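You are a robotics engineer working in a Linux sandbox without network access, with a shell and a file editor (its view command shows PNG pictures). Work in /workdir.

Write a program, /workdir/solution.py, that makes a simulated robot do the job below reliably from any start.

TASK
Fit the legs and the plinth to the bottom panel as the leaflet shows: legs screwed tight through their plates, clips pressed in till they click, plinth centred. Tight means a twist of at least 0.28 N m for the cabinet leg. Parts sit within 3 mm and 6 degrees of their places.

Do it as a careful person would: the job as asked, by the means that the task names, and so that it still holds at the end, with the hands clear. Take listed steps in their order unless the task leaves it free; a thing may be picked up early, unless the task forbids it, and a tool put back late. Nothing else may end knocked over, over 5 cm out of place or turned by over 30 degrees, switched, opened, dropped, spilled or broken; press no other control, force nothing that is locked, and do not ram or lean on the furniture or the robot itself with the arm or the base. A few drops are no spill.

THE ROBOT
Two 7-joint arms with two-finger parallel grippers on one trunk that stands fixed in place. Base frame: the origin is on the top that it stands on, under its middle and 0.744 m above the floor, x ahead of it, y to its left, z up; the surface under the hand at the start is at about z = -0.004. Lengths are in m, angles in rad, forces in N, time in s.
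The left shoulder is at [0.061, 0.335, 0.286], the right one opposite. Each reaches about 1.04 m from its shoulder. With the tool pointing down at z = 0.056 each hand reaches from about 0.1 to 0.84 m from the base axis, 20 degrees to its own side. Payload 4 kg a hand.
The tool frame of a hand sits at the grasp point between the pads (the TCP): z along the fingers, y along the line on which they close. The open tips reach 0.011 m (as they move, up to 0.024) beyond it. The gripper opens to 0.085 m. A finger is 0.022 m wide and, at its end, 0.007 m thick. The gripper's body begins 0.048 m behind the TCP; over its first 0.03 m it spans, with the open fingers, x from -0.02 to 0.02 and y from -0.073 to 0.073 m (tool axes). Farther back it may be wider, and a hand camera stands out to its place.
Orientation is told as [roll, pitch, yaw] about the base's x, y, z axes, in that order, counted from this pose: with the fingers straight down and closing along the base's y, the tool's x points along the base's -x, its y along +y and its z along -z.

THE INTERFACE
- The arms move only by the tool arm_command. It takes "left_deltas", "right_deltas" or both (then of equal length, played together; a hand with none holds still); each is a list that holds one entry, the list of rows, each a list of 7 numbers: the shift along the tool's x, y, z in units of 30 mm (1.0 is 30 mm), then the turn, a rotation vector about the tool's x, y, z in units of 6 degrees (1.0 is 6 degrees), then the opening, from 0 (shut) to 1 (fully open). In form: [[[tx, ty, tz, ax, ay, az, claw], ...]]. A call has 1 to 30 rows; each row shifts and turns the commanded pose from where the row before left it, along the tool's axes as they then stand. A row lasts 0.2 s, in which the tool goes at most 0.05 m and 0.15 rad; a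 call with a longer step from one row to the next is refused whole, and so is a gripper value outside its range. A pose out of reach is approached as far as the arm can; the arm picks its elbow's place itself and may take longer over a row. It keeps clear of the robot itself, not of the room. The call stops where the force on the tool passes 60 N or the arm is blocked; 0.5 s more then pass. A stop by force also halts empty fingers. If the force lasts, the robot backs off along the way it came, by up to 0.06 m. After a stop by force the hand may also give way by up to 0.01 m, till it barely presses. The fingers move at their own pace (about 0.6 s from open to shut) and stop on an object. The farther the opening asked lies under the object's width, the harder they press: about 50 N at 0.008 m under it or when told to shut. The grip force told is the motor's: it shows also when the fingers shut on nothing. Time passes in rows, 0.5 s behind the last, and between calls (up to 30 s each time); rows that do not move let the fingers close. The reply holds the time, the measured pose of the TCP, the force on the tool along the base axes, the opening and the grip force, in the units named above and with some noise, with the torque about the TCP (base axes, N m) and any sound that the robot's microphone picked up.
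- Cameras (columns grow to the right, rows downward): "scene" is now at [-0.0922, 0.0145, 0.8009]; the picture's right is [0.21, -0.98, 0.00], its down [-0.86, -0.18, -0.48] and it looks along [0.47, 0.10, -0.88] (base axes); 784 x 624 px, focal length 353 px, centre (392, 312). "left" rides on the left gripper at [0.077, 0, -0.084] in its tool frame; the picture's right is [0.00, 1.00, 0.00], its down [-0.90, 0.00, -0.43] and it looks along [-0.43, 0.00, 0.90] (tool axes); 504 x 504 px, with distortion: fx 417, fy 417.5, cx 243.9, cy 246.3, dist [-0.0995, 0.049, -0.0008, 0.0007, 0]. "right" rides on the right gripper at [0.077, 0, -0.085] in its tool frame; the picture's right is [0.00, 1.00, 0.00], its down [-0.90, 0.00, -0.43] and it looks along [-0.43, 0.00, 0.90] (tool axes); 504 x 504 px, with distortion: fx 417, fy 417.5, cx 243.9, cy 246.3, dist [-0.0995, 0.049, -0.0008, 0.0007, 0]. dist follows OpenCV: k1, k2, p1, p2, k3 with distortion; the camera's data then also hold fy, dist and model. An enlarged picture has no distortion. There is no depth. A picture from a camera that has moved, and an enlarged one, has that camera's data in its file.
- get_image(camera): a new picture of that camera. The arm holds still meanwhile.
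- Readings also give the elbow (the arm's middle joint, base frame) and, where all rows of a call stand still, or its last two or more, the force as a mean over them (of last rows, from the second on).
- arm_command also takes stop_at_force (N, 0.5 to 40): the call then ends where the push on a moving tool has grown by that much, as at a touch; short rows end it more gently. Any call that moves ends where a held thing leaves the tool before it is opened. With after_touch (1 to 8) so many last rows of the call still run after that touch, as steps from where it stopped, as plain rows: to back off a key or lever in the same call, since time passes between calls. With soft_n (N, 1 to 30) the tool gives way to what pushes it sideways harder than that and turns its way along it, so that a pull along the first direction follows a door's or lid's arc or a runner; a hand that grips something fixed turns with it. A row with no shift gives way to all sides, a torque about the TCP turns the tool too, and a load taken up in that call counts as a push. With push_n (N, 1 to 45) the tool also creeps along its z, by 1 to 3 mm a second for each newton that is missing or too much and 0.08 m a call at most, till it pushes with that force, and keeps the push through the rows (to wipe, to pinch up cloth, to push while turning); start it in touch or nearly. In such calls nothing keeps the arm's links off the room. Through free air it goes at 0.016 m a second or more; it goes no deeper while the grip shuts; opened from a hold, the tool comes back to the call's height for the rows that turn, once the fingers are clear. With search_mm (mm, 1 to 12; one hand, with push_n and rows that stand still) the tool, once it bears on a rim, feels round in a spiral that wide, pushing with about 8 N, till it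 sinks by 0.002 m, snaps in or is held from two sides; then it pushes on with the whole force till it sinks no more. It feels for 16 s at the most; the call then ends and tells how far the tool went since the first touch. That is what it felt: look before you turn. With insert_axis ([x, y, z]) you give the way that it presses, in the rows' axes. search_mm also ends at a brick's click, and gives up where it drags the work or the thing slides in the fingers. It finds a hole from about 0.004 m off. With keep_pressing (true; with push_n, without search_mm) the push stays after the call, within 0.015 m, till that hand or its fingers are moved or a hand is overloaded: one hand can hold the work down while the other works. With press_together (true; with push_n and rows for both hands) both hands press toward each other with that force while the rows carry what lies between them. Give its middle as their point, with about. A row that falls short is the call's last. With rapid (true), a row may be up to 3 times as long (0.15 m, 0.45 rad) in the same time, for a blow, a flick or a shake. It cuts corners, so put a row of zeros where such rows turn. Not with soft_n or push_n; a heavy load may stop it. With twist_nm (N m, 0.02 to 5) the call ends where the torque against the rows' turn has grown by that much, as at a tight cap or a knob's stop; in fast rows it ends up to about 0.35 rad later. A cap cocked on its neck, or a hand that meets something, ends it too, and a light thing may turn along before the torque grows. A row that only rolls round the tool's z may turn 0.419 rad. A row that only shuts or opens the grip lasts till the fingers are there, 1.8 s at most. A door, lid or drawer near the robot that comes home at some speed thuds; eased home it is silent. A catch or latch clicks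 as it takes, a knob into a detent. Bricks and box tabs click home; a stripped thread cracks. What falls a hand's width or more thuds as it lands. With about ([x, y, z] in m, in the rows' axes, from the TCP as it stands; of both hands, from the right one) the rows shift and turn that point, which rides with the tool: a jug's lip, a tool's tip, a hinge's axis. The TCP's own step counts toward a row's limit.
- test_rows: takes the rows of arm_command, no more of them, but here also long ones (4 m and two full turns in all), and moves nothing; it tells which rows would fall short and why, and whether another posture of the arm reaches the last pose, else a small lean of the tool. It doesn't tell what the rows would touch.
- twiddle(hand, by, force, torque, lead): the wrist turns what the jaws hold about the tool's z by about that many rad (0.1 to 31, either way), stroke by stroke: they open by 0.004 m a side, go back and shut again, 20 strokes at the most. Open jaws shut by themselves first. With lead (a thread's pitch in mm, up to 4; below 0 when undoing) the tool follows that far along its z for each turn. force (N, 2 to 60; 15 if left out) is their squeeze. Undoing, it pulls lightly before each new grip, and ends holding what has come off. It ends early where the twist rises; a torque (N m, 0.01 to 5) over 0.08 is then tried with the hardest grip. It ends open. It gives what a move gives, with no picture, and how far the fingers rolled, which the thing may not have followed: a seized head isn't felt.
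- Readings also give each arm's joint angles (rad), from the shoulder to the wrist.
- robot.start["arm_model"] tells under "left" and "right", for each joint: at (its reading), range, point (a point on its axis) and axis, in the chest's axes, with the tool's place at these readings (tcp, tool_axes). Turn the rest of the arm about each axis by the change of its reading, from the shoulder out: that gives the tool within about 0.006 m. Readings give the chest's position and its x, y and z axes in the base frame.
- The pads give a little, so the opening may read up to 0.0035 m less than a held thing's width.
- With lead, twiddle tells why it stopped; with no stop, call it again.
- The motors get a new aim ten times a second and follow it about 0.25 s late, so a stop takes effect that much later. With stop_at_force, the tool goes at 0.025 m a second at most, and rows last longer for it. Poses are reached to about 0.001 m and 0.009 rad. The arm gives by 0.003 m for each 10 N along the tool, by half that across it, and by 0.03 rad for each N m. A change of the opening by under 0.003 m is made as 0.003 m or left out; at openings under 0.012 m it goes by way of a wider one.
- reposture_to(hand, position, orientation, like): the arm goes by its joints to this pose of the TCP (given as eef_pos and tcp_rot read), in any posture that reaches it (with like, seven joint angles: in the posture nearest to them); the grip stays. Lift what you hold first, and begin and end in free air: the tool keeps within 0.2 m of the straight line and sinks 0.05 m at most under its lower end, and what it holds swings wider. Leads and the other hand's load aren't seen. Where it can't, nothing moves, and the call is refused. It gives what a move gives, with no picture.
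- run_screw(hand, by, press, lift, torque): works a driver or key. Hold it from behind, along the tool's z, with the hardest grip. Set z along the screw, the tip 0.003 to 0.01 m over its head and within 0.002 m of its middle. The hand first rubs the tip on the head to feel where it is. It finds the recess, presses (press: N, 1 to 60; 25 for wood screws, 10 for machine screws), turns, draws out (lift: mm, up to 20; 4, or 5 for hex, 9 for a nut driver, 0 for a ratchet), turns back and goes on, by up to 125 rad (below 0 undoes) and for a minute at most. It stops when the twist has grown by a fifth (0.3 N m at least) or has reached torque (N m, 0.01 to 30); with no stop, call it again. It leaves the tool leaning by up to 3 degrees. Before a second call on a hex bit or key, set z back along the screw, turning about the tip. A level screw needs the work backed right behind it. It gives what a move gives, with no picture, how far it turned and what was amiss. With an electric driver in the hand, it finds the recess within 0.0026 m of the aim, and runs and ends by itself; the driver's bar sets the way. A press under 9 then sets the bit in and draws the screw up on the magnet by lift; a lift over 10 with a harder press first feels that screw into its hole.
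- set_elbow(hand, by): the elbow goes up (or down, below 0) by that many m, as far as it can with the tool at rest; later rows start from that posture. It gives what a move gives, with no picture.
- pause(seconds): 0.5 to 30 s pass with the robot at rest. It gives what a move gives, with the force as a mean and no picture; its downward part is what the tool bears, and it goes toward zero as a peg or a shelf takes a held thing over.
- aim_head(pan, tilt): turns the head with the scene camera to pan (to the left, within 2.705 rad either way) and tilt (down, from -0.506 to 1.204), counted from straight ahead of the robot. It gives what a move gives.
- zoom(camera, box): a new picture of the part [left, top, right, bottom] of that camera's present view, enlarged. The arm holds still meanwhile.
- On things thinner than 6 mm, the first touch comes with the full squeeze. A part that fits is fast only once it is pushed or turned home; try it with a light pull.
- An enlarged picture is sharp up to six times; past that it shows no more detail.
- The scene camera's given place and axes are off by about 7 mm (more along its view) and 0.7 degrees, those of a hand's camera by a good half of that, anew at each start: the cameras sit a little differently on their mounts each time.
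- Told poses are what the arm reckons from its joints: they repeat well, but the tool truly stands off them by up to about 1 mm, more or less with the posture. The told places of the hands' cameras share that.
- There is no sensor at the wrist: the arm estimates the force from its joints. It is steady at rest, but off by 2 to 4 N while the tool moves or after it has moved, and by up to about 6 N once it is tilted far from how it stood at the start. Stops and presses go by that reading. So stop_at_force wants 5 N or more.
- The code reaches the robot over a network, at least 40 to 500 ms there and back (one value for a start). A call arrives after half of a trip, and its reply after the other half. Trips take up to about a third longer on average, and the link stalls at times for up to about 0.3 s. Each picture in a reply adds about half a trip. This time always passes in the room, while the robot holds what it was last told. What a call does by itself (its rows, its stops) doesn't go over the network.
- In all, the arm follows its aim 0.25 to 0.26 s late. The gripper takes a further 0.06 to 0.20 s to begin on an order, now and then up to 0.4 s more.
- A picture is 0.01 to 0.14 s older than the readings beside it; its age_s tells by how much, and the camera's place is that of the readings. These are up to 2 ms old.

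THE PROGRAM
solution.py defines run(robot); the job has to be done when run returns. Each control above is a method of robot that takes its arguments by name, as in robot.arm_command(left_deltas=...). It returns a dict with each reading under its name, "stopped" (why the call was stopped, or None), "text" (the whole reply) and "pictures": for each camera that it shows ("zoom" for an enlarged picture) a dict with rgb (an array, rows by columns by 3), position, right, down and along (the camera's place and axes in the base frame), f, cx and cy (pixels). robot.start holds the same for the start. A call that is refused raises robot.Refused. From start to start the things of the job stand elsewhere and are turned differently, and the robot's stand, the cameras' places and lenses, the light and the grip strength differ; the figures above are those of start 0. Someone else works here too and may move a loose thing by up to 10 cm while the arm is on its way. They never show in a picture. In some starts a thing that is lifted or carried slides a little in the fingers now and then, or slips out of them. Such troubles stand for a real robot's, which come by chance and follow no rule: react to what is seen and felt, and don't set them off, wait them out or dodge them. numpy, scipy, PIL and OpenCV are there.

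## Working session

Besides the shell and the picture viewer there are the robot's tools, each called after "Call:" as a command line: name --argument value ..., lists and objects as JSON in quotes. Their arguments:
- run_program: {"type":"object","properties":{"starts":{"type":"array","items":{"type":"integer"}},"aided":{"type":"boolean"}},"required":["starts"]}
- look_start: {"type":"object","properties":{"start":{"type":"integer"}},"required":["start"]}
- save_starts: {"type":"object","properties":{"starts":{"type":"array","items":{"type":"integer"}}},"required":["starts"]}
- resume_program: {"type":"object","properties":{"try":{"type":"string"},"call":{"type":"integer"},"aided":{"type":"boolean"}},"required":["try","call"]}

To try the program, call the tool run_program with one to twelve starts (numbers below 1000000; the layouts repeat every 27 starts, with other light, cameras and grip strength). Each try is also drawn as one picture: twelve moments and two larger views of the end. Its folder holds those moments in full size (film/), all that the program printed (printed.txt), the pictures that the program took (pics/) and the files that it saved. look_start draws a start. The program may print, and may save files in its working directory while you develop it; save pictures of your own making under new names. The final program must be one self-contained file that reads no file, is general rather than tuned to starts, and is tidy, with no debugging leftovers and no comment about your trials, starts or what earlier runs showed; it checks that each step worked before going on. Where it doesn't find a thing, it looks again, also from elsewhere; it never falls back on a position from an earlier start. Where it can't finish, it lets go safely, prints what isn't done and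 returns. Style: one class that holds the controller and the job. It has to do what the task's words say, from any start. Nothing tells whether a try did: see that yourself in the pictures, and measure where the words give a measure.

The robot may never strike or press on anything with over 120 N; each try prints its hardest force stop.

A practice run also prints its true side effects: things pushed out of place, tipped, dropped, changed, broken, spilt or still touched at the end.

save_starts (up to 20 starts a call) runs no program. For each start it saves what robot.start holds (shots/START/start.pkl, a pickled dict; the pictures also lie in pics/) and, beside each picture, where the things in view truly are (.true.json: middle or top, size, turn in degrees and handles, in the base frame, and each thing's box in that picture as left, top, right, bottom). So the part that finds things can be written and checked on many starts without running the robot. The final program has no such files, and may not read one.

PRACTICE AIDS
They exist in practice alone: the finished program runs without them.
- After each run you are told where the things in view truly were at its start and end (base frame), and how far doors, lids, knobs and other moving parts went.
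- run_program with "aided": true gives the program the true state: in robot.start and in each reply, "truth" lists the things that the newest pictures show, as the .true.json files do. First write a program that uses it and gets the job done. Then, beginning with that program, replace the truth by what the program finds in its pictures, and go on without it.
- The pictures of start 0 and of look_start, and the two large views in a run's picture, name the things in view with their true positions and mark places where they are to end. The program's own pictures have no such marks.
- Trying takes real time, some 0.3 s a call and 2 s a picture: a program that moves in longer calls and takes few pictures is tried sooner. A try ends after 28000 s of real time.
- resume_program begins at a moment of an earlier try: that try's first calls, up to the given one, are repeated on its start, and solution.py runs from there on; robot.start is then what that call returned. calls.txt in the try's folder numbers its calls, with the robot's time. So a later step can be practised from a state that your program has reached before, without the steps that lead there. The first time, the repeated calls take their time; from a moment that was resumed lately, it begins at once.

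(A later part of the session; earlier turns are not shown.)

View /workdir/runs/048_start122/film.png

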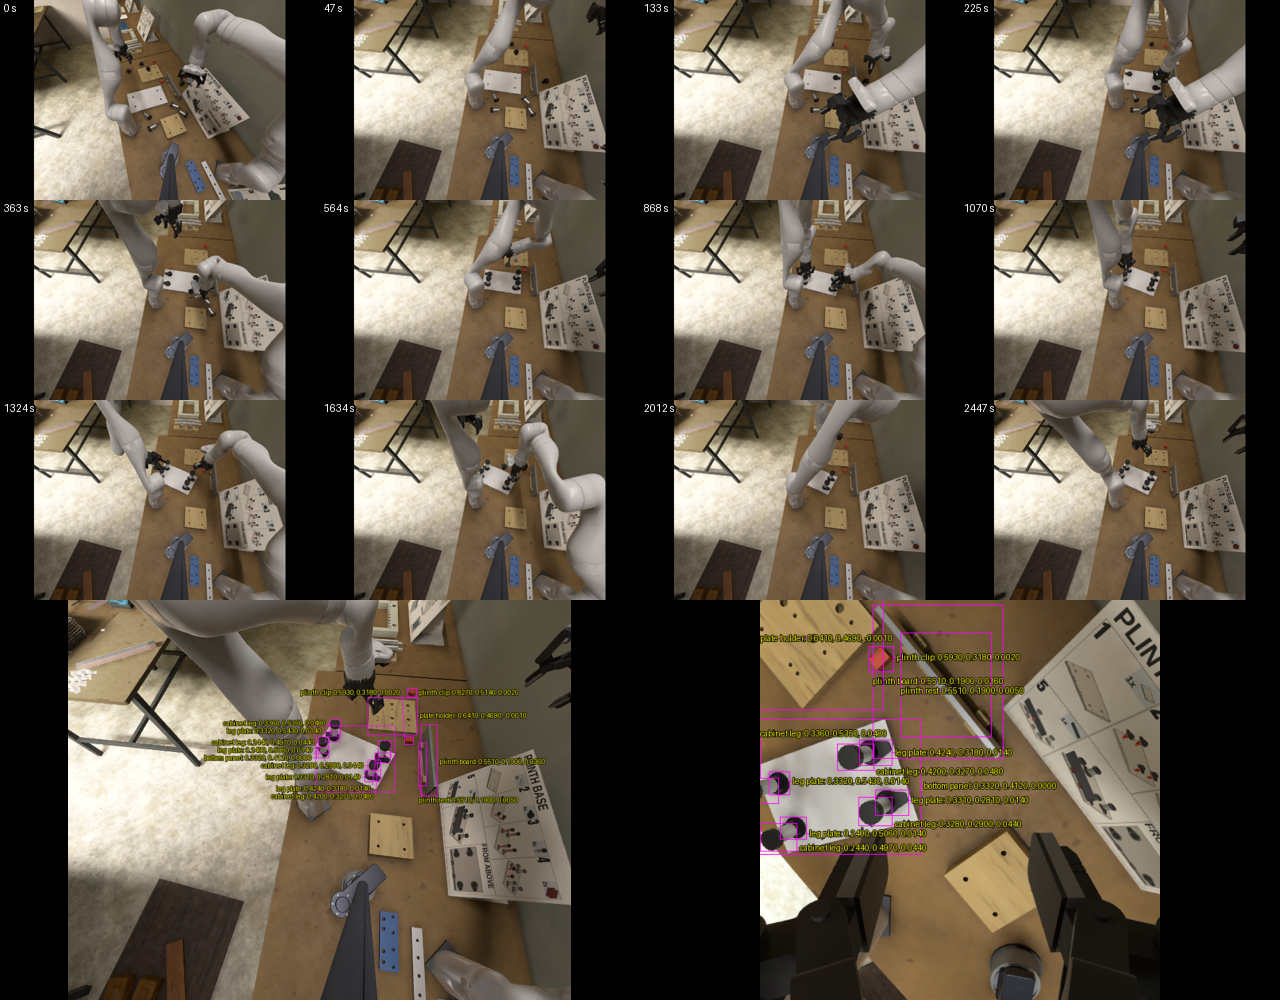

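```bash
cd /workdir && sed -n 254,612p src/n_job.py
```

```text
            laid = (handling + held + grasps.cost).min((1, 2)) + 4
            passed = (passing_table(part.kind) + (held + grasps.cost)[::-1, None]).min(2)
            held = np.minimum(np.minimum(held, passed), (handling + laid[:, None, None]).min(0))
        return SimpleNamespace(held=held, stages=stages, laid=laid)

    def plan_pick(self, part):
        """The way to take the part that costs least, with all that follows till it is seated."""
        self.map_obstacles(part)
        grasps, ways, part.home, part.ahead = GRASPS[part.kind], SAME_WAYS[part.kind], part.pose, None

        def cheapest(onward, limit):
            best = None
            for (play, vector, extra), (h, hand) in itertools.product(APPROACHES, enumerate(HANDS)):
                if extra + (onward[h] + grasps.cost).min() >= limit:
                    continue
                turned = askew(grasps, vector)
                costs, over = self.grasp_costs(hand, part.pose @ ways, turned, onward[h] < limit, play)
                costs += grasps.cost + self.effort(hand, over) + extra + onward[h]
                i, g = np.unravel_index(costs.argmin(), costs.shape)
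                if costs[i, g] < limit:
                    limit = costs[i, g]
                    best = SimpleNamespace(hand=hand, grasp=turned.pose[g], settled=grasps.pose[g], play=play,
                                           width=grasps.width[g], final=grasps.final[g], same=ways[i], over=over[i, g])
                    best.note = (hand, '%.1f of %.1f' % (limit - onward[h, g], limit), 'w%.0f' % (grasps.width[g] * 1e3), vector, show(grasps.pose[g] @ FINGERS_DOWN))  # DEV
            return best

        plan = cheapest(self.seating_costs(part.kind), 5)
        if plan is None:
            part.ahead = self.look_ahead(part)
            plan = cheapest(part.ahead.held, np.inf)
        if plan is None:
            raise RuntimeError(f"no way to take the {part.kind} to a seat")
        log('pick plan', *plan.note)
        return plan

    def plan_placing(self, hand, poses, extra):
        """Of the poses, each with its extra cost, the one that the held part is best brought to."""
        held, ways = self.held[hand], SAME_WAYS[self.held[hand].kind]
        grasp = SimpleNamespace(pose=inverse(held.pose)[None], width=np.array([self.gap(hand)]))
        costs, over = self.grasp_costs(hand, poses[:, None] @ ways, grasp, True, 0.003, 0.001)
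        costs = (costs + self.effort(hand, over))[..., 0] + np.reshape(extra, (-1, 1))
        k, i = np.unravel_index(costs.argmin(), costs.shape)
        return SimpleNamespace(cost=costs[k, i], hand=hand, goal=poses[k] @ ways[i], over=over[k, i, 0],
                               grasp=grasp.pose[0])

    def plan_unloading(self, hand, extra=0):
        """A way to put the held part on the bench just as it lies in the fingers."""
        held = self.held[hand]
        return self.plan_placing(hand, shift(0.008 * Z) @ self.staging_poses(held, FINGERS_DOWN @ held.pose), extra)

    def plan_meeting(self, giver, grasp, width):
        """The postures in which the hands best meet in the air, for the other to take the held part by that grasp."""
        held, taker = self.held[giver], other_hand(giver)
        given, shoulders = inverse(held.pose), [self.arm[hand].points[0] * [1, 1, 0] for hand in (giver, taker)]
        across = unit(given[:3, 2] - grasp[:3, 2])
        aside = unit(np.cross(across, given[:3, 2] + 0.01 * given[:3, 0]))
        level = np.eye(4)
        level[:3, :3] = across, aside, np.cross(across, aside)
        spots = self.bench_spots(0.08)
        spots = spots[np.argsort(length(spots - 0.38 * X))[:20]]
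        spots = np.vstack([spots + (self.top + height) * Z for height in (0.14, 0.22, 0.32)])
        yaw, pitch, roll = block((0, 0.6, -0.6), (0, 0.5, -0.5), (0, 0.6, -0.6, 1.2, -1.2)).T
        turns = turn(Z, heading(shoulders[1] - shoulders[0]) + yaw) @ turn(Y, pitch) @ turn(X, roll) @ level
        poses = (shift(spots)[:, None] @ turns @ shift(-place_of(grasp))).reshape(-1, 4, 4)
        costs, postures = 3 * poses[:, 2, 3], []
        stops = shift(np.outer([0, HOVER], -Z))
        for hand, path, balls in ((giver, given @ stops, self.load_balls(giver)),
                                  (taker, grasp @ stops[::-1], hand_balls(0.085))):
            over, cost = self.best_posture(hand, poses[:, None] @ path)
            costs += cost + self.effort(hand, over) + np.where(self.hand_gap(balls, poses @ path[0]) > 0.035, 0, np.inf)
            postures.append(over)
        for k in np.argsort(costs)[:min(np.isfinite(costs).sum(), 30)]:
            ours = self.moving_balls(giver, postures[0][k][None], self.load_balls(giver))
            theirs = self.moving_balls(taker, postures[1][k][None], gripping_balls(width, 0.007))
            if ball_gap(ours, theirs[0])[0] > 0.024:
                return SimpleNamespace(cost=costs[k], hand=taker, settled=grasp, width=width, play=0.007,
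                                       offer=postures[0][k], over=postures[1][k])
        return None

    def plan_passing(self, giver, limit):
        """The best hand-over of the held part, if there is one that costs less than the limit."""
        held, grasps = self.held[giver], GRASPS[self.held[giver].kind]
        costs = (passing_costs(held.kind, inverse(held.pose), self.gap(giver)) + grasps.cost + self.doubt()
                 + held.ahead.held[HANDS.index(other_hand(giver))])
        takers, options = SAME_WAYS[held.kind][:, None] @ grasps.pose, []
        while costs.min() < limit and len(options) < 2:
            i, g = np.unravel_index(costs.argmin(), costs.shape)
            plan = self.plan_meeting(giver, takers[i, g], grasps.width[g])
            if plan:
                plan.cost, plan.final = plan.cost + costs[i, g], grasps.final[g]
                options.append(plan)
            costs[(takers[..., :3, :3] * takers[i, g, :3, :3]).sum((2, 3)) > 2.6] = np.inf
        return min(options, key=lambda option: option.cost, default=None)

    def find_holds(self, part, grasps, play, move=np.eye(4)):
        """The ways, easiest first, to put a hand to a seated part that is to stay or be pushed along the move.

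        Jaws that face the move can stay slack, so that they put no twist on the part.
        """
        self.map_obstacles(part)
        ways, holds = SAME_WAYS[part.kind], []
        jaws = (part.pose @ ways[:, None] @ grasps.pose)[..., :3, 1]
        aslant = length(np.cross(jaws, unit(place_of(move @ part.pose - part.pose))))
        openings = (grasps.width + SLACK) * (aslant < 0.55)
        ends = np.array([part.pose, move @ part.pose])[:, None] @ ways
        for hand in HANDS:
            costs, over = self.grasp_costs(hand, ends, grasps, True, play)
            costs = costs.mean(0) + grasps.cost + self.effort(hand, over[0]) + 12 * aslant.clip(0, 0.55) ** 2
            holds += [SimpleNamespace(cost=costs[i, g], hand=hand, part=part, grasp=grasps.pose[g], play=play,
                                      width=grasps.width[g], same=ways[i], over=over[0, i, g], opening=openings[i, g])
                      for i, g in np.argwhere(costs < np.inf)]
        self.map_obstacles()
        return sorted(holds, key=lambda hold: hold.cost)

    def plan_touch(self, part, grasps, play):
        holds = self.find_holds(part, grasps, play)
        if not holds:
            raise RuntimeError(f"the {part.kind} is out of reach")
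        return holds[0]

    def holding_balls(self, holds):
        """For each of one hand's holds, the balls that the arm fills while it hovers and while it holds."""
        balls = hand_balls(holds[0].width + 2 * holds[0].play)
        balls = self.moving_balls(holds[0].hand, np.array([hold.over for hold in holds]), balls[balls[:, 3] > 0.01])
        return np.concatenate([balls, balls - [0, 0, HOVER, 0]], 1)

    def clip_strain(self, panel):
        """With the panel in that pose, what it costs to reach the worst of the clips' free seats."""
        now, count = self.panel.pose, len(self.free_seats("clip"))
        if not count:
            return 0
        self.move_panel(panel)
        self.map_obstacles()
        poses, extra = self.entries("clip")
        costs = self.grasp_table("clip", poses, GRASPS["clip"].final, 0.003).min((1, 2)) + extra
        self.move_panel(now)
        return costs.reshape(count, -1).min(1).max()

    def plan_panel_shift(self):
        """A short slide of the panel over free bench that gives more room at the clips' seats, if there is one."""
        now, shape = self.panel.pose, SHAPES["panel"]
        least, best = self.clip_strain(now) - 0.5, None
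        steps = grid(0.0451, 0.0451, 0.0451, step=0.005)
        ways = np.array([now @ shift(share * steps * [1, 1, 0]) @ turn(Z, 5 * share * steps[:, 2])
                         for share in (0, 0.5, 1)])
        self.map_obstacles(self.panel, *(thing for thing in self.things if thing.seat is not None))
        gaps = self.field[..., 0][cell_of(apply(ways, shape.edge[shape.edge[:, 2] < -0.015][::2]))]
        strayed = inverse(self.panel.home) @ ways[2]
        free = ((gaps >= gaps[0].clip(0, 12)).all((0, 2)) & (length(place_of(strayed)) < 0.0451)
                & (strayed[:, 0, 0] > 0.95))
        columns = np.array([arm.points[0, :2] for arm in self.arm.values()] + [MAST_BALLS[0, :2]])
        room = length(apply(ways[2], place_of(self.free_seats("clip")))[..., None, :2] - columns).min((1, 2))
        for k in np.flatnonzero(free)[np.argsort((0.2 * length(steps) - room.clip(0, 0.17))[free])[:40]]:
            strain = self.clip_strain(ways[2, k]) + 20 * length(steps[k])
            if strain < least:
                least, best = strain, ways[2, k] @ inverse(now)
        log('shift', least, best is not None and show(inverse(now) @ best @ now))
        return best

    def plan_sliding(self, move):
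        """Both hands' holds on two of the legs, clear of each other, for sliding the panel by that move."""
        holds = [hold for leg in self.seated("leg") for hold in self.find_holds(leg, LEG_HOLDS, 0.007, move)]
        lefts, rights = ([hold for hold in holds if hold.hand == hand] for hand in HANDS)
        options = []
        if lefts and rights:
            balls, costs = self.holding_balls(rights), np.array([hold.cost for hold in rights])
            for left in sorted(lefts, key=lambda hold: hold.cost)[::len(lefts) // 60 + 1]:
                total = left.cost + costs + crowding(ball_gap(balls, self.holding_balls([left])[0]))
                options.append((total.min(), left, rights[total.argmin()]))
        cost, *pair = min(options, key=lambda option: option[0], default=(np.inf,))
        if cost == np.inf:
            raise RuntimeError("no way to slide the panel with both hands")
        log('slide %.1f' % cost, length(middle(pair[0].part) - middle(pair[1].part)))
        return pair

    def plan_tightening(self, leg):
        """One hand's strokes about the leg, and the other's hold on another leg, clear of each other."""
        drag = leg.pose @ turn(Z, -0.005) @ inverse(leg.pose)
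        holds = [hold for other in self.seated("leg") if other is not leg
                 for hold in self.find_holds(other, LEG_HOLDS, 0.007, drag)]
        for hold in holds:
            hold.cost += 1 / length(middle(hold.part) - middle(leg))
        ways, balls, options = SAME_WAYS["leg"], hand_balls(TWISTS.width[0] + 0.014), []
        self.map_obstacles(leg)
        for hand, arc in itertools.product(HANDS, (1.2, 0.8, 0.45)):
            helps = [hold for hold in holds if hold.hand != hand]
            if not helps:
                continue
            helper, helping = self.holding_balls(helps), np.array([hold.cost for hold in helps])
            middles = (leg.pose @ ways[:, None] @ TWISTS.pose).reshape(-1, 4, 4)
            swings = leg.pose @ turn(Z, arc * np.array([0, 0.5, 1, 0.5, 0, -0.5, -1])) @ inverse(leg.pose)
            paths = np.concatenate([lifted(middles, HOVER)[:, None], swings @ middles[:, None]], 1)
            over, costs = self.best_posture(hand, paths)
            gaps = self.hand_gap(balls, paths.reshape(-1, 4, 4)).reshape(len(paths), -1).min(1)
            costs += (np.where(gaps > 0.008, 0, np.inf) + np.tile(TWISTS.cost, len(ways)) + 1.5 / arc
                      + self.effort(hand, over))
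            for k in np.argsort(costs)[:min(np.isfinite(costs).sum(), 40)]:
                if options and costs[k] + helping.min() > min(option[0] for option in options):
                    break
                postures = solve_posture(self.arm[hand], np.repeat(paths[k], 3, 0),
                                         np.tile([-0.3, 0, 0.3], len(paths[k])))[0]
                swept = np.vstack([*link_balls(forward(self.arm[hand], np.vstack([postures, over[k]]))[0]),
                                   *carried_balls(balls[balls[:, 3] > 0.01], paths[k])])
                total = helping + crowding(ball_gap(helper, swept))
                i, g = divmod(k, len(TWISTS.cost))
                stroke = SimpleNamespace(hand=hand, part=leg, grasp=TWISTS.pose[g], width=TWISTS.width[g], same=ways[i],
                                         play=0.007, over=over[k], arc=arc)
                options.append((costs[k] + total.min(), stroke, helps[total.argmin()]))
        self.map_obstacles()
        cost, stroke, hold = min(options, key=lambda option: option[0], default=(np.inf, None, None))
        if cost == np.inf:
            raise RuntimeError("no way to hold the panel and turn the leg")
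        log('twist %.1f' % cost, stroke.hand, stroke.arc, show(stroke.grasp @ FINGERS_DOWN), 'hold', show(hold.grasp @ FINGERS_DOWN), length(middle(hold.part) - middle(leg)))
        return stroke, hold

    # ------------------------------------------------------------ picking and placing

    def look_at(self, hand, kind, pose):
        """A close view of a part from a hand's camera."""
        corners = apply(pose, SHAPES[kind].corners)
        return self.look(hand, np.vstack(corners + 0.006 * np.vstack([np.eye(3), -np.eye(3)])[:, None]))

    def hover(self, plan, alone=True):
        """Open the fingers as far as the plan says and bring them over their goal."""
        self.grip(plan.hand, plan.width + 2 * plan.play)
        self.go(plan.hand, plan.over, alone)

    def reach_for(self, part, plan):
        """From the hover, see that the part is still there and lower the open fingers round it."""
        hand, seen, views = plan.hand, make_thing(part.kind, part.pose @ plan.same, share=0), []
        for height in (0.035, 0):
            least = max(0.3 - 0.03 * min(self.mishaps, 4), 0.62 * seen.share)
            views += self.without_others([self.look_at(hand, part.kind, seen.pose)], part)
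            seen = refit(part.kind, seen.pose, SHOVES, views, SLIDING)
            log('before grasp', show(inverse(part.pose @ plan.same) @ seen.pose), '%.2f' % seen.share)
            if seen.share < least:
                self.panel.share *= part.seat is None
                raise RuntimeError(f"the {part.kind} has been moved")
            if height:
                self.glide(hand, lifted(seen.pose @ plan.grasp, height))
        goal = seen.pose @ plan.grasp
        if self.line(hand, goal, 0.004, stop_at_force=9) and length(place_of(goal) - place_of(self.tool(hand))) > 0.004:
            raise RuntimeError(f"the fingers met something beside the {part.kind}")

    def take_hold(self, plan):
        self.grip(plan.hand, 0)
        if abs(self.gap(plan.hand) - plan.width) > 0.005:
            raise RuntimeError("the fingers did not close on the part")

    def note_held(self, part, plan):
        part.pose, part.grasp, part.final = inverse(plan.settled), plan.settled, plan.final
        part.share, part.waited = 1.0, False
        self.held = {plan.hand: part, other_hand(plan.hand): None}

    def pick(self, kind):
        """Pick up a loose part of the kind, or one that is in the way, by a grasp from which it can reach a seat."""
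        if not self.loose(kind):
            self.search(kind)
        part = max(self.in_the_way() or self.loose(kind), key=lambda part: min(part.merit, 0.8) - 0.1 * part.tries
                   - 0.05 * length(middle(part) - middle(self.panel)))
        part.tries, part.moves = max(part.tries, 0) + 1, 0
        self.inspect(part)
        if part.seat is not None:
            return
        plan = self.plan_pick(part)
        self.map_obstacles()
        self.hover(plan)
        self.reach_for(part, plan)
        self.take_hold(plan)
        self.forget(part)
        skin = apply(part.pose, SHAPES[part.kind].skin)
        self.note_held(part, plan)
        for leg in self.seated("leg"):
            away = min((skin - middle(leg)) * [1, 1, 0], key=length)
            if length(away) < 0.024:
                self.glide(plan.hand, shift(0.01 * unit(away) + 0.012 * Z) @ self.tool(plan.hand), 0.005)
        self.glide(plan.hand, shift(0.08 * Z) @ self.tool(plan.hand), 0.02)

    def see_held(self, hand, in_doubt=False):
        """Measure how the part lies in the fingers. Any may have slid; a round one may also have turned."""
        held, tool = self.held[hand], self.tool(hand)
        if self.gap(hand) < 0.004:
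            raise RuntimeError(f"the {held.kind} has slipped out")
        part = make_thing(held.kind, tool @ shift(-place_of(held.pose @ held.grasp) * Y) @ held.pose)
        near, far = tool @ SLIPS @ inverse(tool), tool @ SLIDES @ inverse(tool)
        if held.kind == "plate":
            near = np.vstack([near, part.pose @ SPINS @ inverse(part.pose)])
        elif held.kind == "clip":
            square = make_thing("clip", tool @ inverse(held.grasp))
            part.pose = shift(middle(part) - middle(square)) @ square.pose
            near, far = near[SLIPS[:, 0, 0] == 1], tool @ CLIP_SLIDES @ inverse(tool)
        views = self.without_others([self.look_at(hand, held.kind, part.pose)], part)
        maps = [prepared(view, self.bench, [*self.things, part]) for view in views if held.kind != "plinth"]
        seen = refit(held.kind, part.pose, near, views, NEARLY, maps)
        if in_doubt or seen.share < min(0.7, held.share - 0.04):
            wide = refit(held.kind, part.pose, far, views, NEARLY, maps)
            seen = wide if wide.merit > seen.merit + 0.03 and wide.share > 0.45 else seen
        log('in hand', show(inverse(part.pose) @ seen.pose), '%.2f' % seen.share)
        held.pose, held.share = inverse(tool) @ seen.pose if seen.share > HELD_SHARE else held.pose, seen.share

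    def arrive(self, hand, posture):
        """Carry the held part to a posture; returns whether it still lies in the fingers as it did."""
        before = self.held[hand].pose
        self.go(hand, posture)
        self.see_held(hand)
        slide = self.held[hand].pose @ inverse(before)
        return length(place_of(slide)) < 0.003 and length(turn_of(slide)) < 0.07

    def insert(self, plan):
        """Lower the held part into its seat. Where it meets the rim, lift it and try a little aside."""
        hand, held, seat = plan.hand, self.held[plan.hand], inverse(self.panel.pose) @ plan.goal
        if not self.arrive(hand, plan.over):
            return
        views = [self.look(hand)]
        if held.kind == "plinth":
            self.glide(hand, shift(0.03 * self.panel.pose[:3, 1] + 0.03 * Z) @ self.tool(hand))
        else:
            self.line(hand, shift((DEPTH[held.kind] + 0.022) * Z) @ plan.goal @ plan.grasp, 0.005, stop_at_force=8)
        if not self.locate_panel([*views, self.look(hand)], FLOATING) and not held.waited:
            held.waited = True
            raise RuntimeError("the panel is not where it was")
        clicks, over = self.clicks, shift((DEPTH[held.kind] + 0.005) * Z)
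        for miss in MISSES[held.kind]:
            goal = self.panel.pose @ seat @ miss @ inverse(held.pose)
            if held.kind == "plinth":
                self.glide(hand, shift((self.tool(hand) - goal)[2, 3] * Z) @ goal)
            self.glide(hand, over @ goal, 0.015)
            self.glide(hand, over @ goal)
            bias = self.force(hand)
            self.line(hand, shift((PROUD[held.kind] - 0.006) * Z) @ goal, 0.0015, stop_at_force=7)
            if held.kind == "plinth":
                self.bed_down(hand, bias, goal)
            log('SHORT', (place_of(self.tool(hand)) - place_of(goal)) * 1e3)
            self.see_held(hand)
            off = inverse(self.panel.pose @ seat) @ self.tool(hand) @ held.pose
            log('off', show(off))
            if -0.007 < off[2, 3] < PROUD[held.kind] + 0.4 * DEPTH[held.kind] and off[2, 2] > np.cos(0.08):
                if held.kind == "clip":
                    self.push_home(hand, bias, clicks)
                self.release(hand)
                held.seat, held.tries = self.nearest_seat(held.kind, self.panel.pose @ seat), 0
                held.fast = held.kind == "clip" and self.clicks > clicks
                self.move_panel(self.panel.pose)
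                return
            self.glide(hand, shift((over[2, 3] - off[2, 3]) * Z) @ self.tool(hand), 0.01)
            self.see_held(hand, in_doubt=True)
        held.final, self.panel.share = held.kind == "plinth", 0
        raise RuntimeError(f"the {held.kind} does not go in")

    def set_down(self, plan):
        if not self.arrive(plan.hand, plan.over):
            return
        goal = plan.goal @ inverse(self.held[plan.hand].pose)
        if not self.line(plan.hand, shift(0.03 * Z) @ goal, 0.005, stop_at_force=8):
            self.line(plan.hand, shift(-0.002 * Z) @ goal, 0.003, stop_at_force=6)
        self.release(plan.hand)

    def hand_over(self, plan):
        """Pass the held part, in the air, to the other hand."""
```

```bash
cd /workdir && ls runs/048_start122 && head -5 runs/048_start122/calls.txt && grep -n -i "left the tool" runs/048_start122/calls.txt | head; cat build.sh; cat dev/trace.py | head -80; cat dev/full.py
```

```text
calls.txt
film
film.png
pics
printed.txt
solution.py
1 1.0 s arm_command
2 1.1 s zoom
3 1.4 s zoom
4 1.6 s zoom
5 2.6 s arm_command
#!/bin/bash
# usage: build.sh [extra dev files...]
cd /workdir; cat src/*.py "$@" > solution.py; python3 -m py_compile solution.py


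# ======== dev tracing
import builtins as _b, time as _time, pickle as _pickle
np.set_printoptions(precision=4,suppress=True,linewidth=170)
def show(T): return 'p=(%.1f %.1f %.1f) r=(%.1f %.1f %.1f)'%(*place_of(T)*1e3,*np.degrees(turn_of(T)))
_LOG=open('trace.txt','w',buffering=1); _T0=_time.time(); _VIEWS=open('views.pkl','wb'); _N=[0]
def log(*a): print(*a,file=_LOG)
_call=PlinthBaseJob.call
def _traced(self,name,**k):
    t=_time.time(); c0=self.state.get('clock')
    h=k.get('hand') or ('left' if 'left_deltas' in k else 'right' if 'right_deltas' in k else None)
    q0=self.posture(h) if h else None
    try: r=_call(self,name,**k)
    except RuntimeError as e: log('   REFUSED',name,e,{a:np.round(b,3) if isinstance(b,list) else b for a,b in k.items() if 'deltas' not in a}); raise
    _N[0]+=1
    if h and name!='test_rows':
        extra={a:b for a,b in k.items() if 'deltas' not in a and a not in('hand','position','orientation','like')}
        if 'like' in k: extra='dq %.2f off %.2f q %s'%(np.abs(q0-k['like']).max(),np.abs(self.posture(h)-k['like']).max(),np.round(self.posture(h),2))
        news={a:b for a,b in r.items() if not a.startswith(('left','right','chest','head','hardest','stops so')) and a not in('text','pictures','truth','clock','stopped')}
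        log('   #%d t=%.1f(+%.1f) real %.0f(+%.1f)'%(_N[0],r['clock'],r['clock']-c0,_time.time()-_T0,_time.time()-t),name[:9],h[0],'p',r[h+'_eef_pos'],'F',r[h+'_force'],'T',r[h+'_wrist_torque'],'w',r[h+'_opening'],r[h+'_grasp_force'],extra or '',('STOP '+r['stopped']) if r['stopped'] else '',news or '')
    return r
PlinthBaseJob.call=_traced
_look=PlinthBaseJob.look; _NV=[0]
def _tlook(self,camera,*a,**k):
    v=_look(self,camera,*a,**k); import sys,glob
    v.n=_NV[0]; _NV[0]+=1
    d={a:b for a,b in vars(v).items() if a not in('colour','rgb','blind','soft')}
    d.update(blind=cv2.imencode('.png',v.blind)[1],file=max(glob.glob('pics/*_zoom.png'),key=lambda f:int(f[5:].split('_')[0])),camera=camera,why=[n for n in (sys._getframe(i).f_code.co_name for i in (1,2,3,4)) if n not in('_l2','_tlook','<listcomp>','<genexpr>')][0],truth=self.state.get('truth'),
             state={a:b for a,b in self.state.items() if a.startswith(('left_','right_','clock'))},bench=self.bench,top=self.top,mount=dict(self.mount),told=dict(self.told_mount),
             parts=[dict(vars(p)) for p in self.things],held={h:(dict(vars(x)) if x else None) for h,x in self.held.items()})
    _pickle.dump(d,_VIEWS); _VIEWS.flush()
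    log('   view',v.n,camera,d['why'],d['file'])
    return v
PlinthBaseJob.look=_tlook
def _watch(name):
    f=getattr(PlinthBaseJob,name)
    def g(self,*a,**k):
        t=_time.process_time(); log('>',name,*[np.round(x,3) if isinstance(x,np.ndarray) and x.ndim==1 else (x.kind,np.round(place_of(x.pose),3)) if hasattr(x,'kind') else x if isinstance(x,(str,int,float)) else '' for x in a])
        try: return f(self,*a,**k)
        except RuntimeError as e: log('FAIL',name,e); raise
        except Exception as e:
            import traceback
            log('FAIL',name,'BUG',repr(e))
            if name in('advance','recover','stand_clear'): log(traceback.format_exc()); _b.print('BUG',repr(e))
            raise
    setattr(PlinthBaseJob,name,g)
for _n in ('scan','make_room','inspect','pick','set_down','tighten','insert','press','centre','review','search','recover','plan_pick','advance','deliver','hand_over','stand_clear','shift_panel'):
    if hasattr(PlinthBaseJob,_n): _watch(_n)
def checkpoint(j,tag=''):
    d={a:b for a,b in vars(j).items() if a not in('robot','field','first','state')}
    d['first']={c:SimpleNamespace(pose=v.pose,f=v.f,centre=v.centre,size=v.size) for c,v in j.first.items()}
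    d['state']={a:b for a,b in j.state.items() if a!='pictures'}; d['heights']=cv2.imencode('.png',(j.heights*1e4).astype(np.uint16))[1]
    _pickle.dump(d,open('ck_%d.pkl'%_N[0],'wb')); log('CHECKPOINT',_N[0],tag)
def restore(robot,run,n):
    j=PlinthBaseJob.__new__(PlinthBaseJob); vars(j).update(_pickle.load(open('/workdir/runs/%s/ck_%d.pkl'%(run,n),'rb')))
    j.heights=cv2.imdecode(j.heights,-1).astype(np.float32)*1e-4
    j.robot=robot; j.state.update(robot.start); j.map_obstacles(); _N[0]=n
    return j
def evaluate(j):
    tr=j.state.get('truth')
    if not tr: return
    P=[t for t in tr if t['name']=='bottom panel']
    if not P: return print('EVAL no panel in view')
    P=P[0]; T=shift(P['centre'])@turn(Z,np.radians(P['yaw']))@shift(0.008*Z)
    if T[:3,0]@j.panel.pose[:3,0]<0: T=T@turn(Z,np.pi)
    out=''
    for name,kind in (('leg plate','plate'),('cabinet leg','leg'),('plinth clip','clip'),('plinth board','plinth')):
        C=np.array([t['centre'] for t in tr if t['name']==name] or [(9,9,9)]); C=apply(inverse(T),C)
        E=np.array([min(C-place_of(s,middle_of(SHAPES[kind])),key=length) for s in SEATS[kind]])*1e3
        out+=' %s xy%.1f z%.0f'%(kind,length(E[:,:2]).max(),np.abs(E[:,2]).max())
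    print('EVAL',out); log('EVAL',out)
def run(robot):
    j=PlinthBaseJob(robot); j.work(); checkpoint(j,'end'); evaluate(j)
import builtins as _b
def print(*a,**k):
    if 'file' in k or not str(a[0]).startswith('Trying again'): _b.print(*a,**k)
```

```bash
cd /workdir && cat src/m_robot.py && ls runs/048_start122/pics | tail -30 && ./build.sh dev/trace.py dev/full.py
```

```text
# ---------------------------------------------------------------- the robot and its job

HOVER = 0.075
PANEL_THICKNESS = 0.016
PANEL_SHARE = 0.4
HELD_SHARE = 0.35
THREAD_TURN = 19.0
SLACK = 0.003
SNUG = 0.48
TIGHT = 0.95
LIGHT_PUSH = 4
FIRM_PUSH = 30
FULL_PUSH = 50
CRAMPED = 4.0
PATIENCE = 50
STEREO_STEPS = np.array([(0, 0, 0), (0.12, -0.07, 0), (-0.07, -0.12, 0)])
SWINGS = np.array([0, 0.3, -0.3, 0.65, -0.65])
FOLDS = [(-0.15, 0, 1.75, 0, 1.4), (0.15, 0, 1.2, 0, 1.7), (0.12, 0, 0.5, 0, 1.0), (0.45, 0, 0.7, 0, 1.7)]
UPRIGHT = (-0.1, 0, 0.4, 0, 0.3)
LEVERS = np.array([0.5, 0.6, 0.4, 0.5, 0.25, 0.3, 0.08])
# A step that goes wrong raises RuntimeError; the others come from pictures that leave nothing to measure.
MISHAPS = (RuntimeError, ValueError, IndexError, cv2.error)


class PlinthBaseJob:
    """Drives the two arms through the leaflet's steps: plates, legs, clips, plinth."""

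    def __init__(self, robot):
        self.robot = robot
        self.state = dict(robot.start)
        chest = shift(self.state["chest position"])
        self.arm = {hand: make_arm(self.state["arm_model"][hand], chest) for hand in HANDS}
        self.opening = dict.fromkeys(HANDS, FULL_OPENING)
        self.held = dict.fromkeys(HANDS)
        self.first = {camera: make_view(picture) for camera, picture in self.state["pictures"].items()}
        self.told_mount = {hand: inverse(self.tool(hand)) @ self.first[hand].pose for hand in HANDS}
        self.mount = dict(self.told_mount)
        self.bench = None
        self.top = 0.0
        self.heights = np.full(MAP_SIZE, TALLEST, np.float32)
        self.things = []
        self.panel = None
        self.mirages = []
        self.clicks = 0
        self.sprung = 0
        self.mishaps = 0
        self.cornered = 0
        self.reviewed = set()
        self.random = np.random.default_rng(0)
        self.field = distance_field(self.heights)

    # ------------------------------------------------------------ readings and plain moves

    def call(self, name, **arguments):
        try:
            reply = getattr(self.robot, name)(**arguments)
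        except self.robot.Refused as refusal:
            raise RuntimeError(f"{name} was refused: {refusal}") from None
        self.state.update(reply)
        heard = str(reply.get("heard"))
        clicks = heard.count("snap") + heard.count("click")
        self.clicks, self.sprung = self.clicks + clicks, max(self.sprung + heard.count("pop") - clicks, 0)
        return reply

    def tool(self, hand):
        pose = shift(self.state[hand + "_eef_pos"])
        pose[:3, :3] = Rotation.from_euler("xyz", self.state[hand + "_tcp_rot"]).as_matrix()
        return pose @ FINGERS_DOWN

    def posture(self, hand):
        return np.array(self.state[hand + "_joint angles"])

    def gap(self, hand):
        return self.state[hand + "_opening"]

    def force(self, hand):
        return np.array(self.state[hand + "_force"])

    def twist(self, hand):
        return self.state[hand + "_wrist_torque"][2]

    def rows(self, hand, poses):
        claw = min(self.opening[hand] / FULL_OPENING, 1.0)
        return [[*map(float, place_of(step) / 0.03), *map(float, turn_of(step) / np.radians(6)), float(claw)]
                for step in inverse(np.array([self.tool(hand), *poses[:-1]])) @ poses]

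    def follow(self, ways, **options):
        """Take each hand through its poses, one in each row; returns why the move was stopped, if so."""
        rows = {hand + "_deltas": self.rows(hand, poses) for hand, poses in ways.items()}
        for first in range(0, max(map(len, rows.values())), 30):
            reply = self.call("arm_command", **{name: [rows[name][first:first + 30]] for name in rows}, **options)
            if reply["stopped"]:
                return reply["stopped"]
        return None

    def line(self, hand, goal, pace=0.04, **options):
        """Go straight to a tool pose, by at most pace a row."""
        start = self.tool(hand)
        change = inverse(start) @ goal
        count = int(max(length(place_of(change)) / pace, length(turn_of(change)) / 0.13)) + 1
        return self.follow({hand: partway(start, goal, count)}, **options)

    def glide(self, hand, goal, pace=0.04):
        """A straight move through free air."""
        stopped = self.line(hand, goal, pace)
        if stopped:
            raise RuntimeError(stopped)

    def grip(self, hand, opening):
        self.opening[hand] = min(opening, FULL_OPENING)
        self.follow({hand: [self.tool(hand)]})

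    # ------------------------------------------------------------ keeping clear

    def map_obstacles(self, *without):
        heights = self.heights.copy()
        for arm in self.arm.values():
            stamp(heights, SHAPES["column foot"], shift(arm.points[0] * [1, 1, 0]))
        for part in self.things:
            if not any(part is other for other in without):
                stamp(heights, SHAPES[part.kind], shift(-self.top * Z) @ part.pose)
        self.field = distance_field(heights)

    def moving_balls(self, hand, postures, balls):
        places, tools = forward(self.arm[hand], postures)
        return np.concatenate([link_balls(places), carried_balls(balls, tools)], 1)

    def body_balls(self, hand):
        return self.moving_balls(hand, self.posture(hand)[None], self.load_balls(hand))[0]

    def load_balls(self, hand):
        """Balls in the tool's frame for the hand as it is now, with what it holds."""
        balls, held = hand_balls(self.gap(hand)), self.held[hand]
        if held is None:
            return balls
        shape = SHAPES[held.kind]
        skin = apply(held.pose, shape.edge[::4] if held.kind == "plinth" else shape.skin[:60])
        return np.vstack([balls, np.c_[skin, np.full(len(skin), 0.0101 if held.kind == "plinth" else 0.005)]])

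    def room_gap(self, balls):
        """For each set of balls (n, m, 4) the least gap to the wall, the mast and the things on the bench."""
        things = field_gap(self.field, balls - [0, 0, self.top, 0])
        wall = (self.bench.back - 0.015 - 0.06 * (balls[..., 2] - 0.8).clip(0)
                - balls[..., :3] @ self.bench.way - balls[..., 3])
        over = balls[..., 2] - self.top - balls[..., 3]
        over = np.where(balls[..., 3] < 0.0045, (over - 0.001) * 10, over)
        return np.minimum(np.minimum(np.minimum(things, wall), over).min(1), ball_gap(balls, MAST_BALLS))

    def hand_gap(self, balls, poses):
        """For each tool pose, the least gap that the hand keeps to all that stands fixed."""
        columns, gaps = np.vstack([column_balls(arm) for arm in self.arm.values()]), []
        for batch in np.array_split(poses, len(poses) // 500 + 1):
            placed, guard = carried_balls(balls, batch), carried_balls(GUARD_BALLS, batch)
            gaps.append(np.min([self.room_gap(placed), ball_gap(placed, columns), 2 * ball_gap(guard, columns)], 0))
        return np.concatenate(gaps)

    def arm_gap(self, hand, postures, balls=None):
        """The least gap that the arm keeps in each posture; with balls, also the hand, and to the other arm."""
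        other = other_hand(hand)
        places, tools = forward(self.arm[hand], postures)
        links = link_balls(places)
        wrist = np.c_[places[:, 5], np.full(len(places), 0.058)][:, None]
        gap = np.min([self.room_gap(links[:, 1:]), 0.11 * nimbleness(postures),
                      ball_gap(np.concatenate([links, wrist], 1), column_balls(self.arm[other], 0.4))], 0)
        if balls is None:
            return gap
        if self.held[hand]:
            # What is carried stays over the bench, unless that has left the arm no way.
            gap = np.minimum(gap, (place_of(tools) @ self.bench.way - self.bench.front + 0.25 * self.cornered) / 4)
        moving = np.concatenate([links, carried_balls(balls, tools)], 1)
        return np.minimum(np.minimum(gap, self.hand_gap(balls, tools)), ball_gap(moving, self.body_balls(other)) - 0.02)

    def best_posture(self, hand, paths):
        """For tool paths (n, k, 4, 4): the posture to begin each in, and its cost (infinite where there is none)."""
        arm, (count, stops) = self.arm[hand], paths.shape[:2]
        poses = np.broadcast_to(paths[:, None], (count, len(SWINGS), stops, 4, 4)).reshape(-1, 4, 4)
        angles, room = solve_posture(arm, poses, np.tile(np.repeat(SWINGS, stops), count))
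        angles, room = angles.reshape(-1, stops, 7), room.reshape(-1, stops).min(1)
        fine = (room > 0.03) & (np.abs(np.diff(angles, axis=1)).max((1, 2), initial=0) < 1.0)
        cost = np.full(len(angles), np.inf)
        if fine.any():
            gap = self.arm_gap(hand, angles[fine].reshape(-1, 7)).reshape(-1, stops).min(1)
            straight_wrist = (0.35 - np.abs(angles[fine, :, 5]).min(1)).clip(0)
            behind_mast = angles[fine, 0, 0] * arm.sense[0] / heading(MAST_BALLS[8, :3] - arm.points[0]) > 1
            cost[fine] = (np.where(gap > 0.012, 40 * (0.045 - gap).clip(0), np.inf) + 6 * (0.25 - room[fine]).clip(0)
                          + 3 * straight_wrist + 6 * behind_mast)
        cost = cost.reshape(count, -1) + np.abs(SWINGS) + self.doubt(len(SWINGS))
        best = angles.reshape(count, -1, stops, 7)[np.arange(count), cost.argmin(1), 0]
        return best, cost.min(1) + self.doubt(count) + self.doubt()

    def doubt(self, count=None):
        """Chance costs that grow with the mishaps in a row, so that another way gets its turn."""
        return 0.7 * min(self.mishaps, 4) * self.random.uniform(size=count)

    def effort(self, hand, postures):
        return 0.15 * np.abs(postures - self.posture(hand)).max(-1)

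    def route(self, hand, goal):
        """Postures that lead to the goal by clear, straight joint moves; none if there is no way."""
        arm, start = self.arm[hand], self.posture(hand)
        if self.arm_gap(hand, goal[None], self.load_balls(hand))[0] < -0.004:
            return []
        nodes = [start, goal]
        for end in (start, goal):
            for height in (0.06, 0.14, 0.25, 0.36):
                raised = shift(height * Z) @ forward(arm, end[None])[1]
                options, room = solve_posture(arm, np.repeat(raised, len(SWINGS), 0), SWINGS)
                nodes += sorted(options[room > 0], key=lambda option: length(option - end))[:1]
            nodes += [np.r_[end[0] + aside, fold * arm.sense[1:6], end[6]]
                      for fold in (FOLDS[0], FOLDS[1], UPRIGHT) for aside in (-0.35, 0, 0.35)]
        shares = (self.random.uniform(0, 1, (2000, 1)) + self.random.normal(0, 0.25, (2000, 7))).clip(0, 1)
        strays = self.random.normal([0, -0.4, 0, 0, 0, 0, 0], [0.3, 0.3, 0.15, 0.35, 0.3, 0.4, 0.15], (2000, 7))
        samples = (start + (goal - start) * shares + strays).clip(arm.low + 0.01, arm.high - 0.01)
        return (self.link_up(hand, [*nodes, *samples[:120]]) or self.link_up(hand, nodes)
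                or self.link_up(hand, [start, goal, *self.explore(hand, (start, goal), samples)], 0.02))

    def clear_way(self, hand, start, goal):
        """The postures on a straight joint move, their gaps, and for each whether the way up to it is clear."""
        apart = np.abs(goal - start).max()
        way = np.linspace(start, goal, int(apart / 0.04) + 3)
        gaps, gone = self.arm_gap(hand, way, self.load_balls(hand)), np.linspace(0, apart, len(way))
        wanted = np.minimum(gaps[0] + 0.04 * gone, max(gaps[-1], -0.004) + 0.04 * gone[::-1]).clip(None, 0.024) - 0.004
        return way, gaps, np.logical_and.accumulate(gaps >= wanted)

    def explore(self, hand, ends, samples):
        """Grow a tree of clear moves from each end towards the samples; the postures by which the two join."""
        arm, trees = self.arm[hand], [[[end]] for end in ends]
        for aim in samples:
            chains = []
            if self.random.uniform() < 0.5:
                twig = trees[0][self.random.integers(len(trees[0]))][-1]
                aim = self.random.normal(0.8 * twig + 0.2 * aim, 0.2).clip(arm.low + 0.01, arm.high - 0.01)
            for tree in trees:
                chain = min(tree, key=lambda chain: np.abs(chain[-1] - aim) @ LEVERS)
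                way, gaps, clear = self.clear_way(hand, chain[-1], aim)
                reached = way[1:][(clear & (gaps > 0.02))[1:]][-1:]
                chains.append([*chain, *reached])
                tree += chains[-1:] * len(reached)
                aim = chains[-1][-1]
            if np.allclose(chains[0][-1], chains[1][-1]):
                return chains[0][1:] + chains[1][1:]
            trees.reverse()
        return []

    def link_up(self, hand, nodes, room=0.03):
        """The shortest clear chain of the postures from the first to the second."""
        arm = self.arm[hand]
        nodes = np.array(nodes).clip(arm.low + 0.01, arm.high - 0.01)
        roomy = self.arm_gap(hand, nodes, self.load_balls(hand)) > room
        nodes = nodes[roomy | (np.arange(len(nodes)) < 2)]
        apart = np.abs(nodes[:, None] - nodes[None])
        costs, cleared = apart.max(2) + 0.1 * apart.sum(2) + 0.4, set()
        for _ in range(250):
            before = dijkstra(costs, indices=0, return_predecessors=True)[1]
            if before[1] < 0:
                break
            chain = [1]
            while chain[0] != 0:
                chain.insert(0, before[chain[0]])
            for a, b in zip(chain, chain[1:]):
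                if (a, b) not in cleared and not self.clear_way(hand, nodes[a], nodes[b])[2][-1]:
                    costs[a, b] = costs[b, a] = np.inf
                    break
                cleared.add((a, b))
            else:
                return list(nodes[chain[1:]])
        return []

    def swing_to(self, hand, goal):
        """A straight joint move, in halves where the tool would stray far from a straight line or it is refused."""
        start = self.posture(hand)
        poses = forward(self.arm[hand], np.linspace(start, goal, 21))[1]
        path = place_of(poses)
        stray = length(path - np.linspace(path[0], path[-1], 21)).max()
        if stray < 0.16 and path[:, 2].min() > path[[0, -1], 2].min() - 0.035:
            angles = Rotation.from_matrix((poses[-1] @ FINGERS_DOWN)[:3, :3]).as_euler("xyz")
            try:
                stopped = self.call("reposture_to", hand=hand, position=path[-1].tolist(), orientation=angles.tolist(),
                                    like=goal.tolist())["stopped"]
            except RuntimeError:
                if np.abs(goal - start).max() < 0.5:
                    raise
            else:
                if stopped:
                    raise RuntimeError(stopped)
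                return
        self.swing_to(hand, (start + goal) / 2)
        self.swing_to(hand, goal)

    def travel(self, hand, goal):
        nodes = self.route(hand, goal)
        for node in nodes:
            self.swing_to(hand, node)
        return bool(nodes)

    def make_room(self, hand, wanted):
        """Fold the arm away from the sets of balls, above all from the last, with as little travel as will do."""
        arm, now = self.arm[hand], self.posture(hand)
        options = np.array([[bearing, *fold, 0] for bearing in np.arange(-2.8, 2.9, 0.2) for fold in FOLDS]) * arm.sense
        options[:, 6] = now[6].clip(-2.5, 2.5)
        balls = self.load_balls(hand)
        options = np.vstack([now, options[self.arm_gap(hand, options, balls) > 0.035]])
        folded, wanted = self.moving_balls(hand, options, balls[balls[:, 3] > 0.01]), wanted[:, wanted[0, :, 3] > 0.01]
        apart, at_last = ball_gap(folded, np.vstack(wanted)), ball_gap(folded, wanted[-1])
        cost = (np.abs(options - now).max(1) + 12 * (0.2 - apart).clip(0) + 4 * (apart < 0.05)
                + 60 * (0.14 - at_last).clip(0))
        for goal in options[np.argsort(cost)[:6]]:
            if np.abs(goal - now).max() < 0.1 or self.travel(hand, goal):
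                return

    def go(self, hand, goal, alone=True):
        """Bring the arm to a posture. If it is to be alone there, the other one gives way first."""
        moving = self.moving_balls(hand, np.linspace(self.posture(hand), goal, 12), self.load_balls(hand))
        gaps = ball_gap(moving, self.body_balls(other_hand(hand)))
        if alone and (gaps[3:].min() < 0.05 or gaps[-1] < 0.14):
            self.make_room(other_hand(hand), moving)
        self.cornered = 0 if self.travel(hand, goal) else self.cornered + 1
        if self.cornered:
            raise RuntimeError(f"no clear way for the {hand} arm")

    # ------------------------------------------------------------ looking

    def robot_balls(self, camera):
        """The balls of the robot that may hide something from a camera, but for those of its own hand."""
        balls = [MAST_BALLS[:-1] if camera == "scene" else MAST_BALLS]
        for hand in HANDS:
            links = link_balls(forward(self.arm[hand], self.posture(hand)[None])[0])[0]
            balls += [column_balls(self.arm[hand]), links if hand == camera else self.body_balls(hand)]
        return np.vstack(balls)

    def look(self, camera, points=None):
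        """A picture, enlarged round the points if there are any, with what the robot hides marked blind."""
        size = self.first[camera].size
        low, high = np.zeros(2), size
        if points is not None:
            lens = SimpleNamespace(pose=self.tool(camera) @ self.mount[camera], f=0.98 * self.first[camera].f,
                                   centre=self.first[camera].centre)
            pixels = project(lens, points).clip(0, size)
            side = min(max(np.ptp(pixels, axis=0).max() + 30, 110), size.min())
            low = ((pixels.min(0) + pixels.max(0) - side) / 2).clip(0, size - side)
            high = low + side
        picture = self.call("zoom", camera=camera, box=[int(v) for v in (*low, *high)])["pictures"]["zoom"]
        if camera == "scene":
            view = make_view(picture)
        else:
            view = make_view(picture, inverse(self.told_mount[camera]) @ self.mount[camera])
            view.tool = view.pose @ inverse(self.mount[camera])
            for corners in finger_blocks(self.gap(camera)):
                hide(view, apply(view.tool, corners))
        balls, eye = self.robot_balls(camera), place_of(view.pose)
        farthest = np.inf if points is None else length(points - eye).max()
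        hide_balls(view, balls[length(balls[:, :3] - eye) - balls[:, 3] < farthest])
        return view

    def calibrate(self, hand):
        """Find how the hand's camera truly sits, from where it sees the finger pads."""
        self.grip(hand, 0.06)
        pads, tool = make_pads(self.gap(hand)), self.tool(hand)
        view = self.look(hand)
        view.blind[:] = 0
        index, _, normals, _ = drawn_edges(pads, view.tool, view)
        shifts = grid(0.012, 0.012, 0.016, step=0.0012) @ view.pose[:3, :3].T
        scores = score_shifts(edge_maps(scaled(view.colour, 0.4)), 0.4, view, apply(view.tool, pads.edge[index]),
                              direction_layers(normals), shifts)
        slack = np.diag([0.004 ** -2] * 3 + [0.015 ** -2] * 3)
        fits = [fit_pose(pads, guess, [view], (2, 1.5, 1, 0.7, 0.7), slack)
                for guess in shift(shifts[np.argsort(-scores)[:8]]) @ view.tool]
        pose = max(fits, key=lambda fit: fit[1])[0]
        self.mount[hand] = inverse(pose) @ view.pose
        views = [self.look(hand, apply(tool, corners)) for corners in pads.pieces]
        for view in views:
            view.blind[:] = 0
        pose, share = fit_pose(pads, views[0].tool, views, (0.8, 0.6, 0.4, 0.3, 0.25, 0.25), slack)
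        self.mount[hand] = inverse(pose) @ views[0].pose
        self.grip(hand, FULL_OPENING)
        return share

    def find_wall(self):
        views = []
        for pan in (-0.9, 0.0, 0.9):
            self.call("aim_head", pan=pan, tilt=1.15)
            views.append(self.look("scene"))
        self.bench = find_bench(views)

    def find_viewpoint(self, target, distance):
        """The hand and posture that put a camera most nearly over the target, with room to shift about."""
        leans = [(0, 0)] + list(itertools.product((0.2, 0.4, 0.65), np.arange(8) * np.pi / 4))
        lean, bearing, roll = np.array([(*pair, r) for pair in leans for r in np.arange(12) * np.pi / 6]).T
        cameras = (shift(target) @ turn(Z, bearing) @ turn(Y, lean) @ turn(Z, roll - bearing) @ shift(distance * Z)
                   @ turn(X, np.pi - 0.08))
        sight = target + np.linspace(0.15, 1, 12)[:, None] * (place_of(cameras) - target)[:, None]
        sight = np.concatenate([sight, np.full(sight.shape[:2] + (1,), 0.02)], -1)
        fixed = np.vstack([MAST_BALLS] + [column_balls(arm) for arm in self.arm.values()])
        hidden = field_gap(self.field, sight[:, 2:] - [0, 0, self.top, 0]).min(1) < 0
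        hidden |= ball_gap(sight, fixed) < 0
        options = []
        for hand in HANDS:
            paths = cameras[:, None] @ shift(STEREO_STEPS * distance) @ inverse(self.mount[hand])
            gap = self.hand_gap(hand_balls(FULL_OPENING), paths.reshape(-1, 4, 4)).reshape(len(paths), -1).min(1)
            clear = np.flatnonzero(gap > 0.02)
            if len(clear):
                postures, cost = self.best_posture(hand, paths[clear])
                cost += 2 * lean[clear] + 5 * hidden[clear] + length(target - self.arm[hand].points[0])
                cost += 1.7 * self.effort(hand, postures) + 3 * bool(self.held[hand])
                options.append((cost.min(), hand, postures[cost.argmin()]))
        cost, hand, posture = min(options, key=lambda option: option[0], default=(np.inf, None, None))
        if cost == np.inf:
            raise RuntimeError("no camera can be brought over that place")
        return hand, posture

    def scan(self, target, distance):
        hand, posture = self.find_viewpoint(target, distance)
        self.go(hand, posture)
        if self.opening[hand] < FULL_OPENING and self.held[hand] is None:
            self.grip(hand, FULL_OPENING)
        camera = self.tool(hand) @ self.mount[hand]
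        views = [self.look(hand)]
        for step in STEREO_STEPS[1:] * distance:
            self.glide(hand, camera @ shift(step) @ inverse(self.mount[hand]))
            views.append(self.look(hand))
        return views

    def survey(self, centre, half, distance):
        """Scan the bench on either side of a point, each time where the most is still unseen."""
        spots = grid(half, 0.35, 0, step=0.025) @ [self.bench.along, self.bench.way, Z]
        spots += (centre @ self.bench.along) * self.bench.along + (self.bench.back - 0.385) * self.bench.way
        nearness = np.exp(-(length(spots[:, None] - spots) / (0.4 * distance)) ** 4)
        unseen, target = np.ones(len(spots)), centre
        while (nearness @ unseen).max() > 80 * distance ** 2:
            target = spots[(nearness @ unseen * (1 - 0.3 * length(spots - target))).argmax()]
            unseen[length(spots - target) < 0.08] = 0
            nearness[length(spots - target) < 0.1] = 0
            try:
                views = self.scan(target + 0.03 * Z, distance)
            except RuntimeError:
                continue
            unseen[in_sight(views[0], project(views[0], spots), 12)] = 0
            yield views
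950_zoom.json
950_zoom.png
952_zoom.json
952_zoom.png
954_zoom.json
954_zoom.png
959_zoom.json
959_zoom.png
963_zoom.json
963_zoom.png
965_zoom.json
965_zoom.png
967_zoom.json
967_zoom.png
972_zoom.json
972_zoom.png
976_zoom.json
976_zoom.png
978_zoom.json
978_zoom.png
981_zoom.json
981_zoom.png
986_zoom.json
986_zoom.png
990_zoom.json
990_zoom.png
992_zoom.json
992_zoom.png
994_zoom.json
994_zoom.png
```

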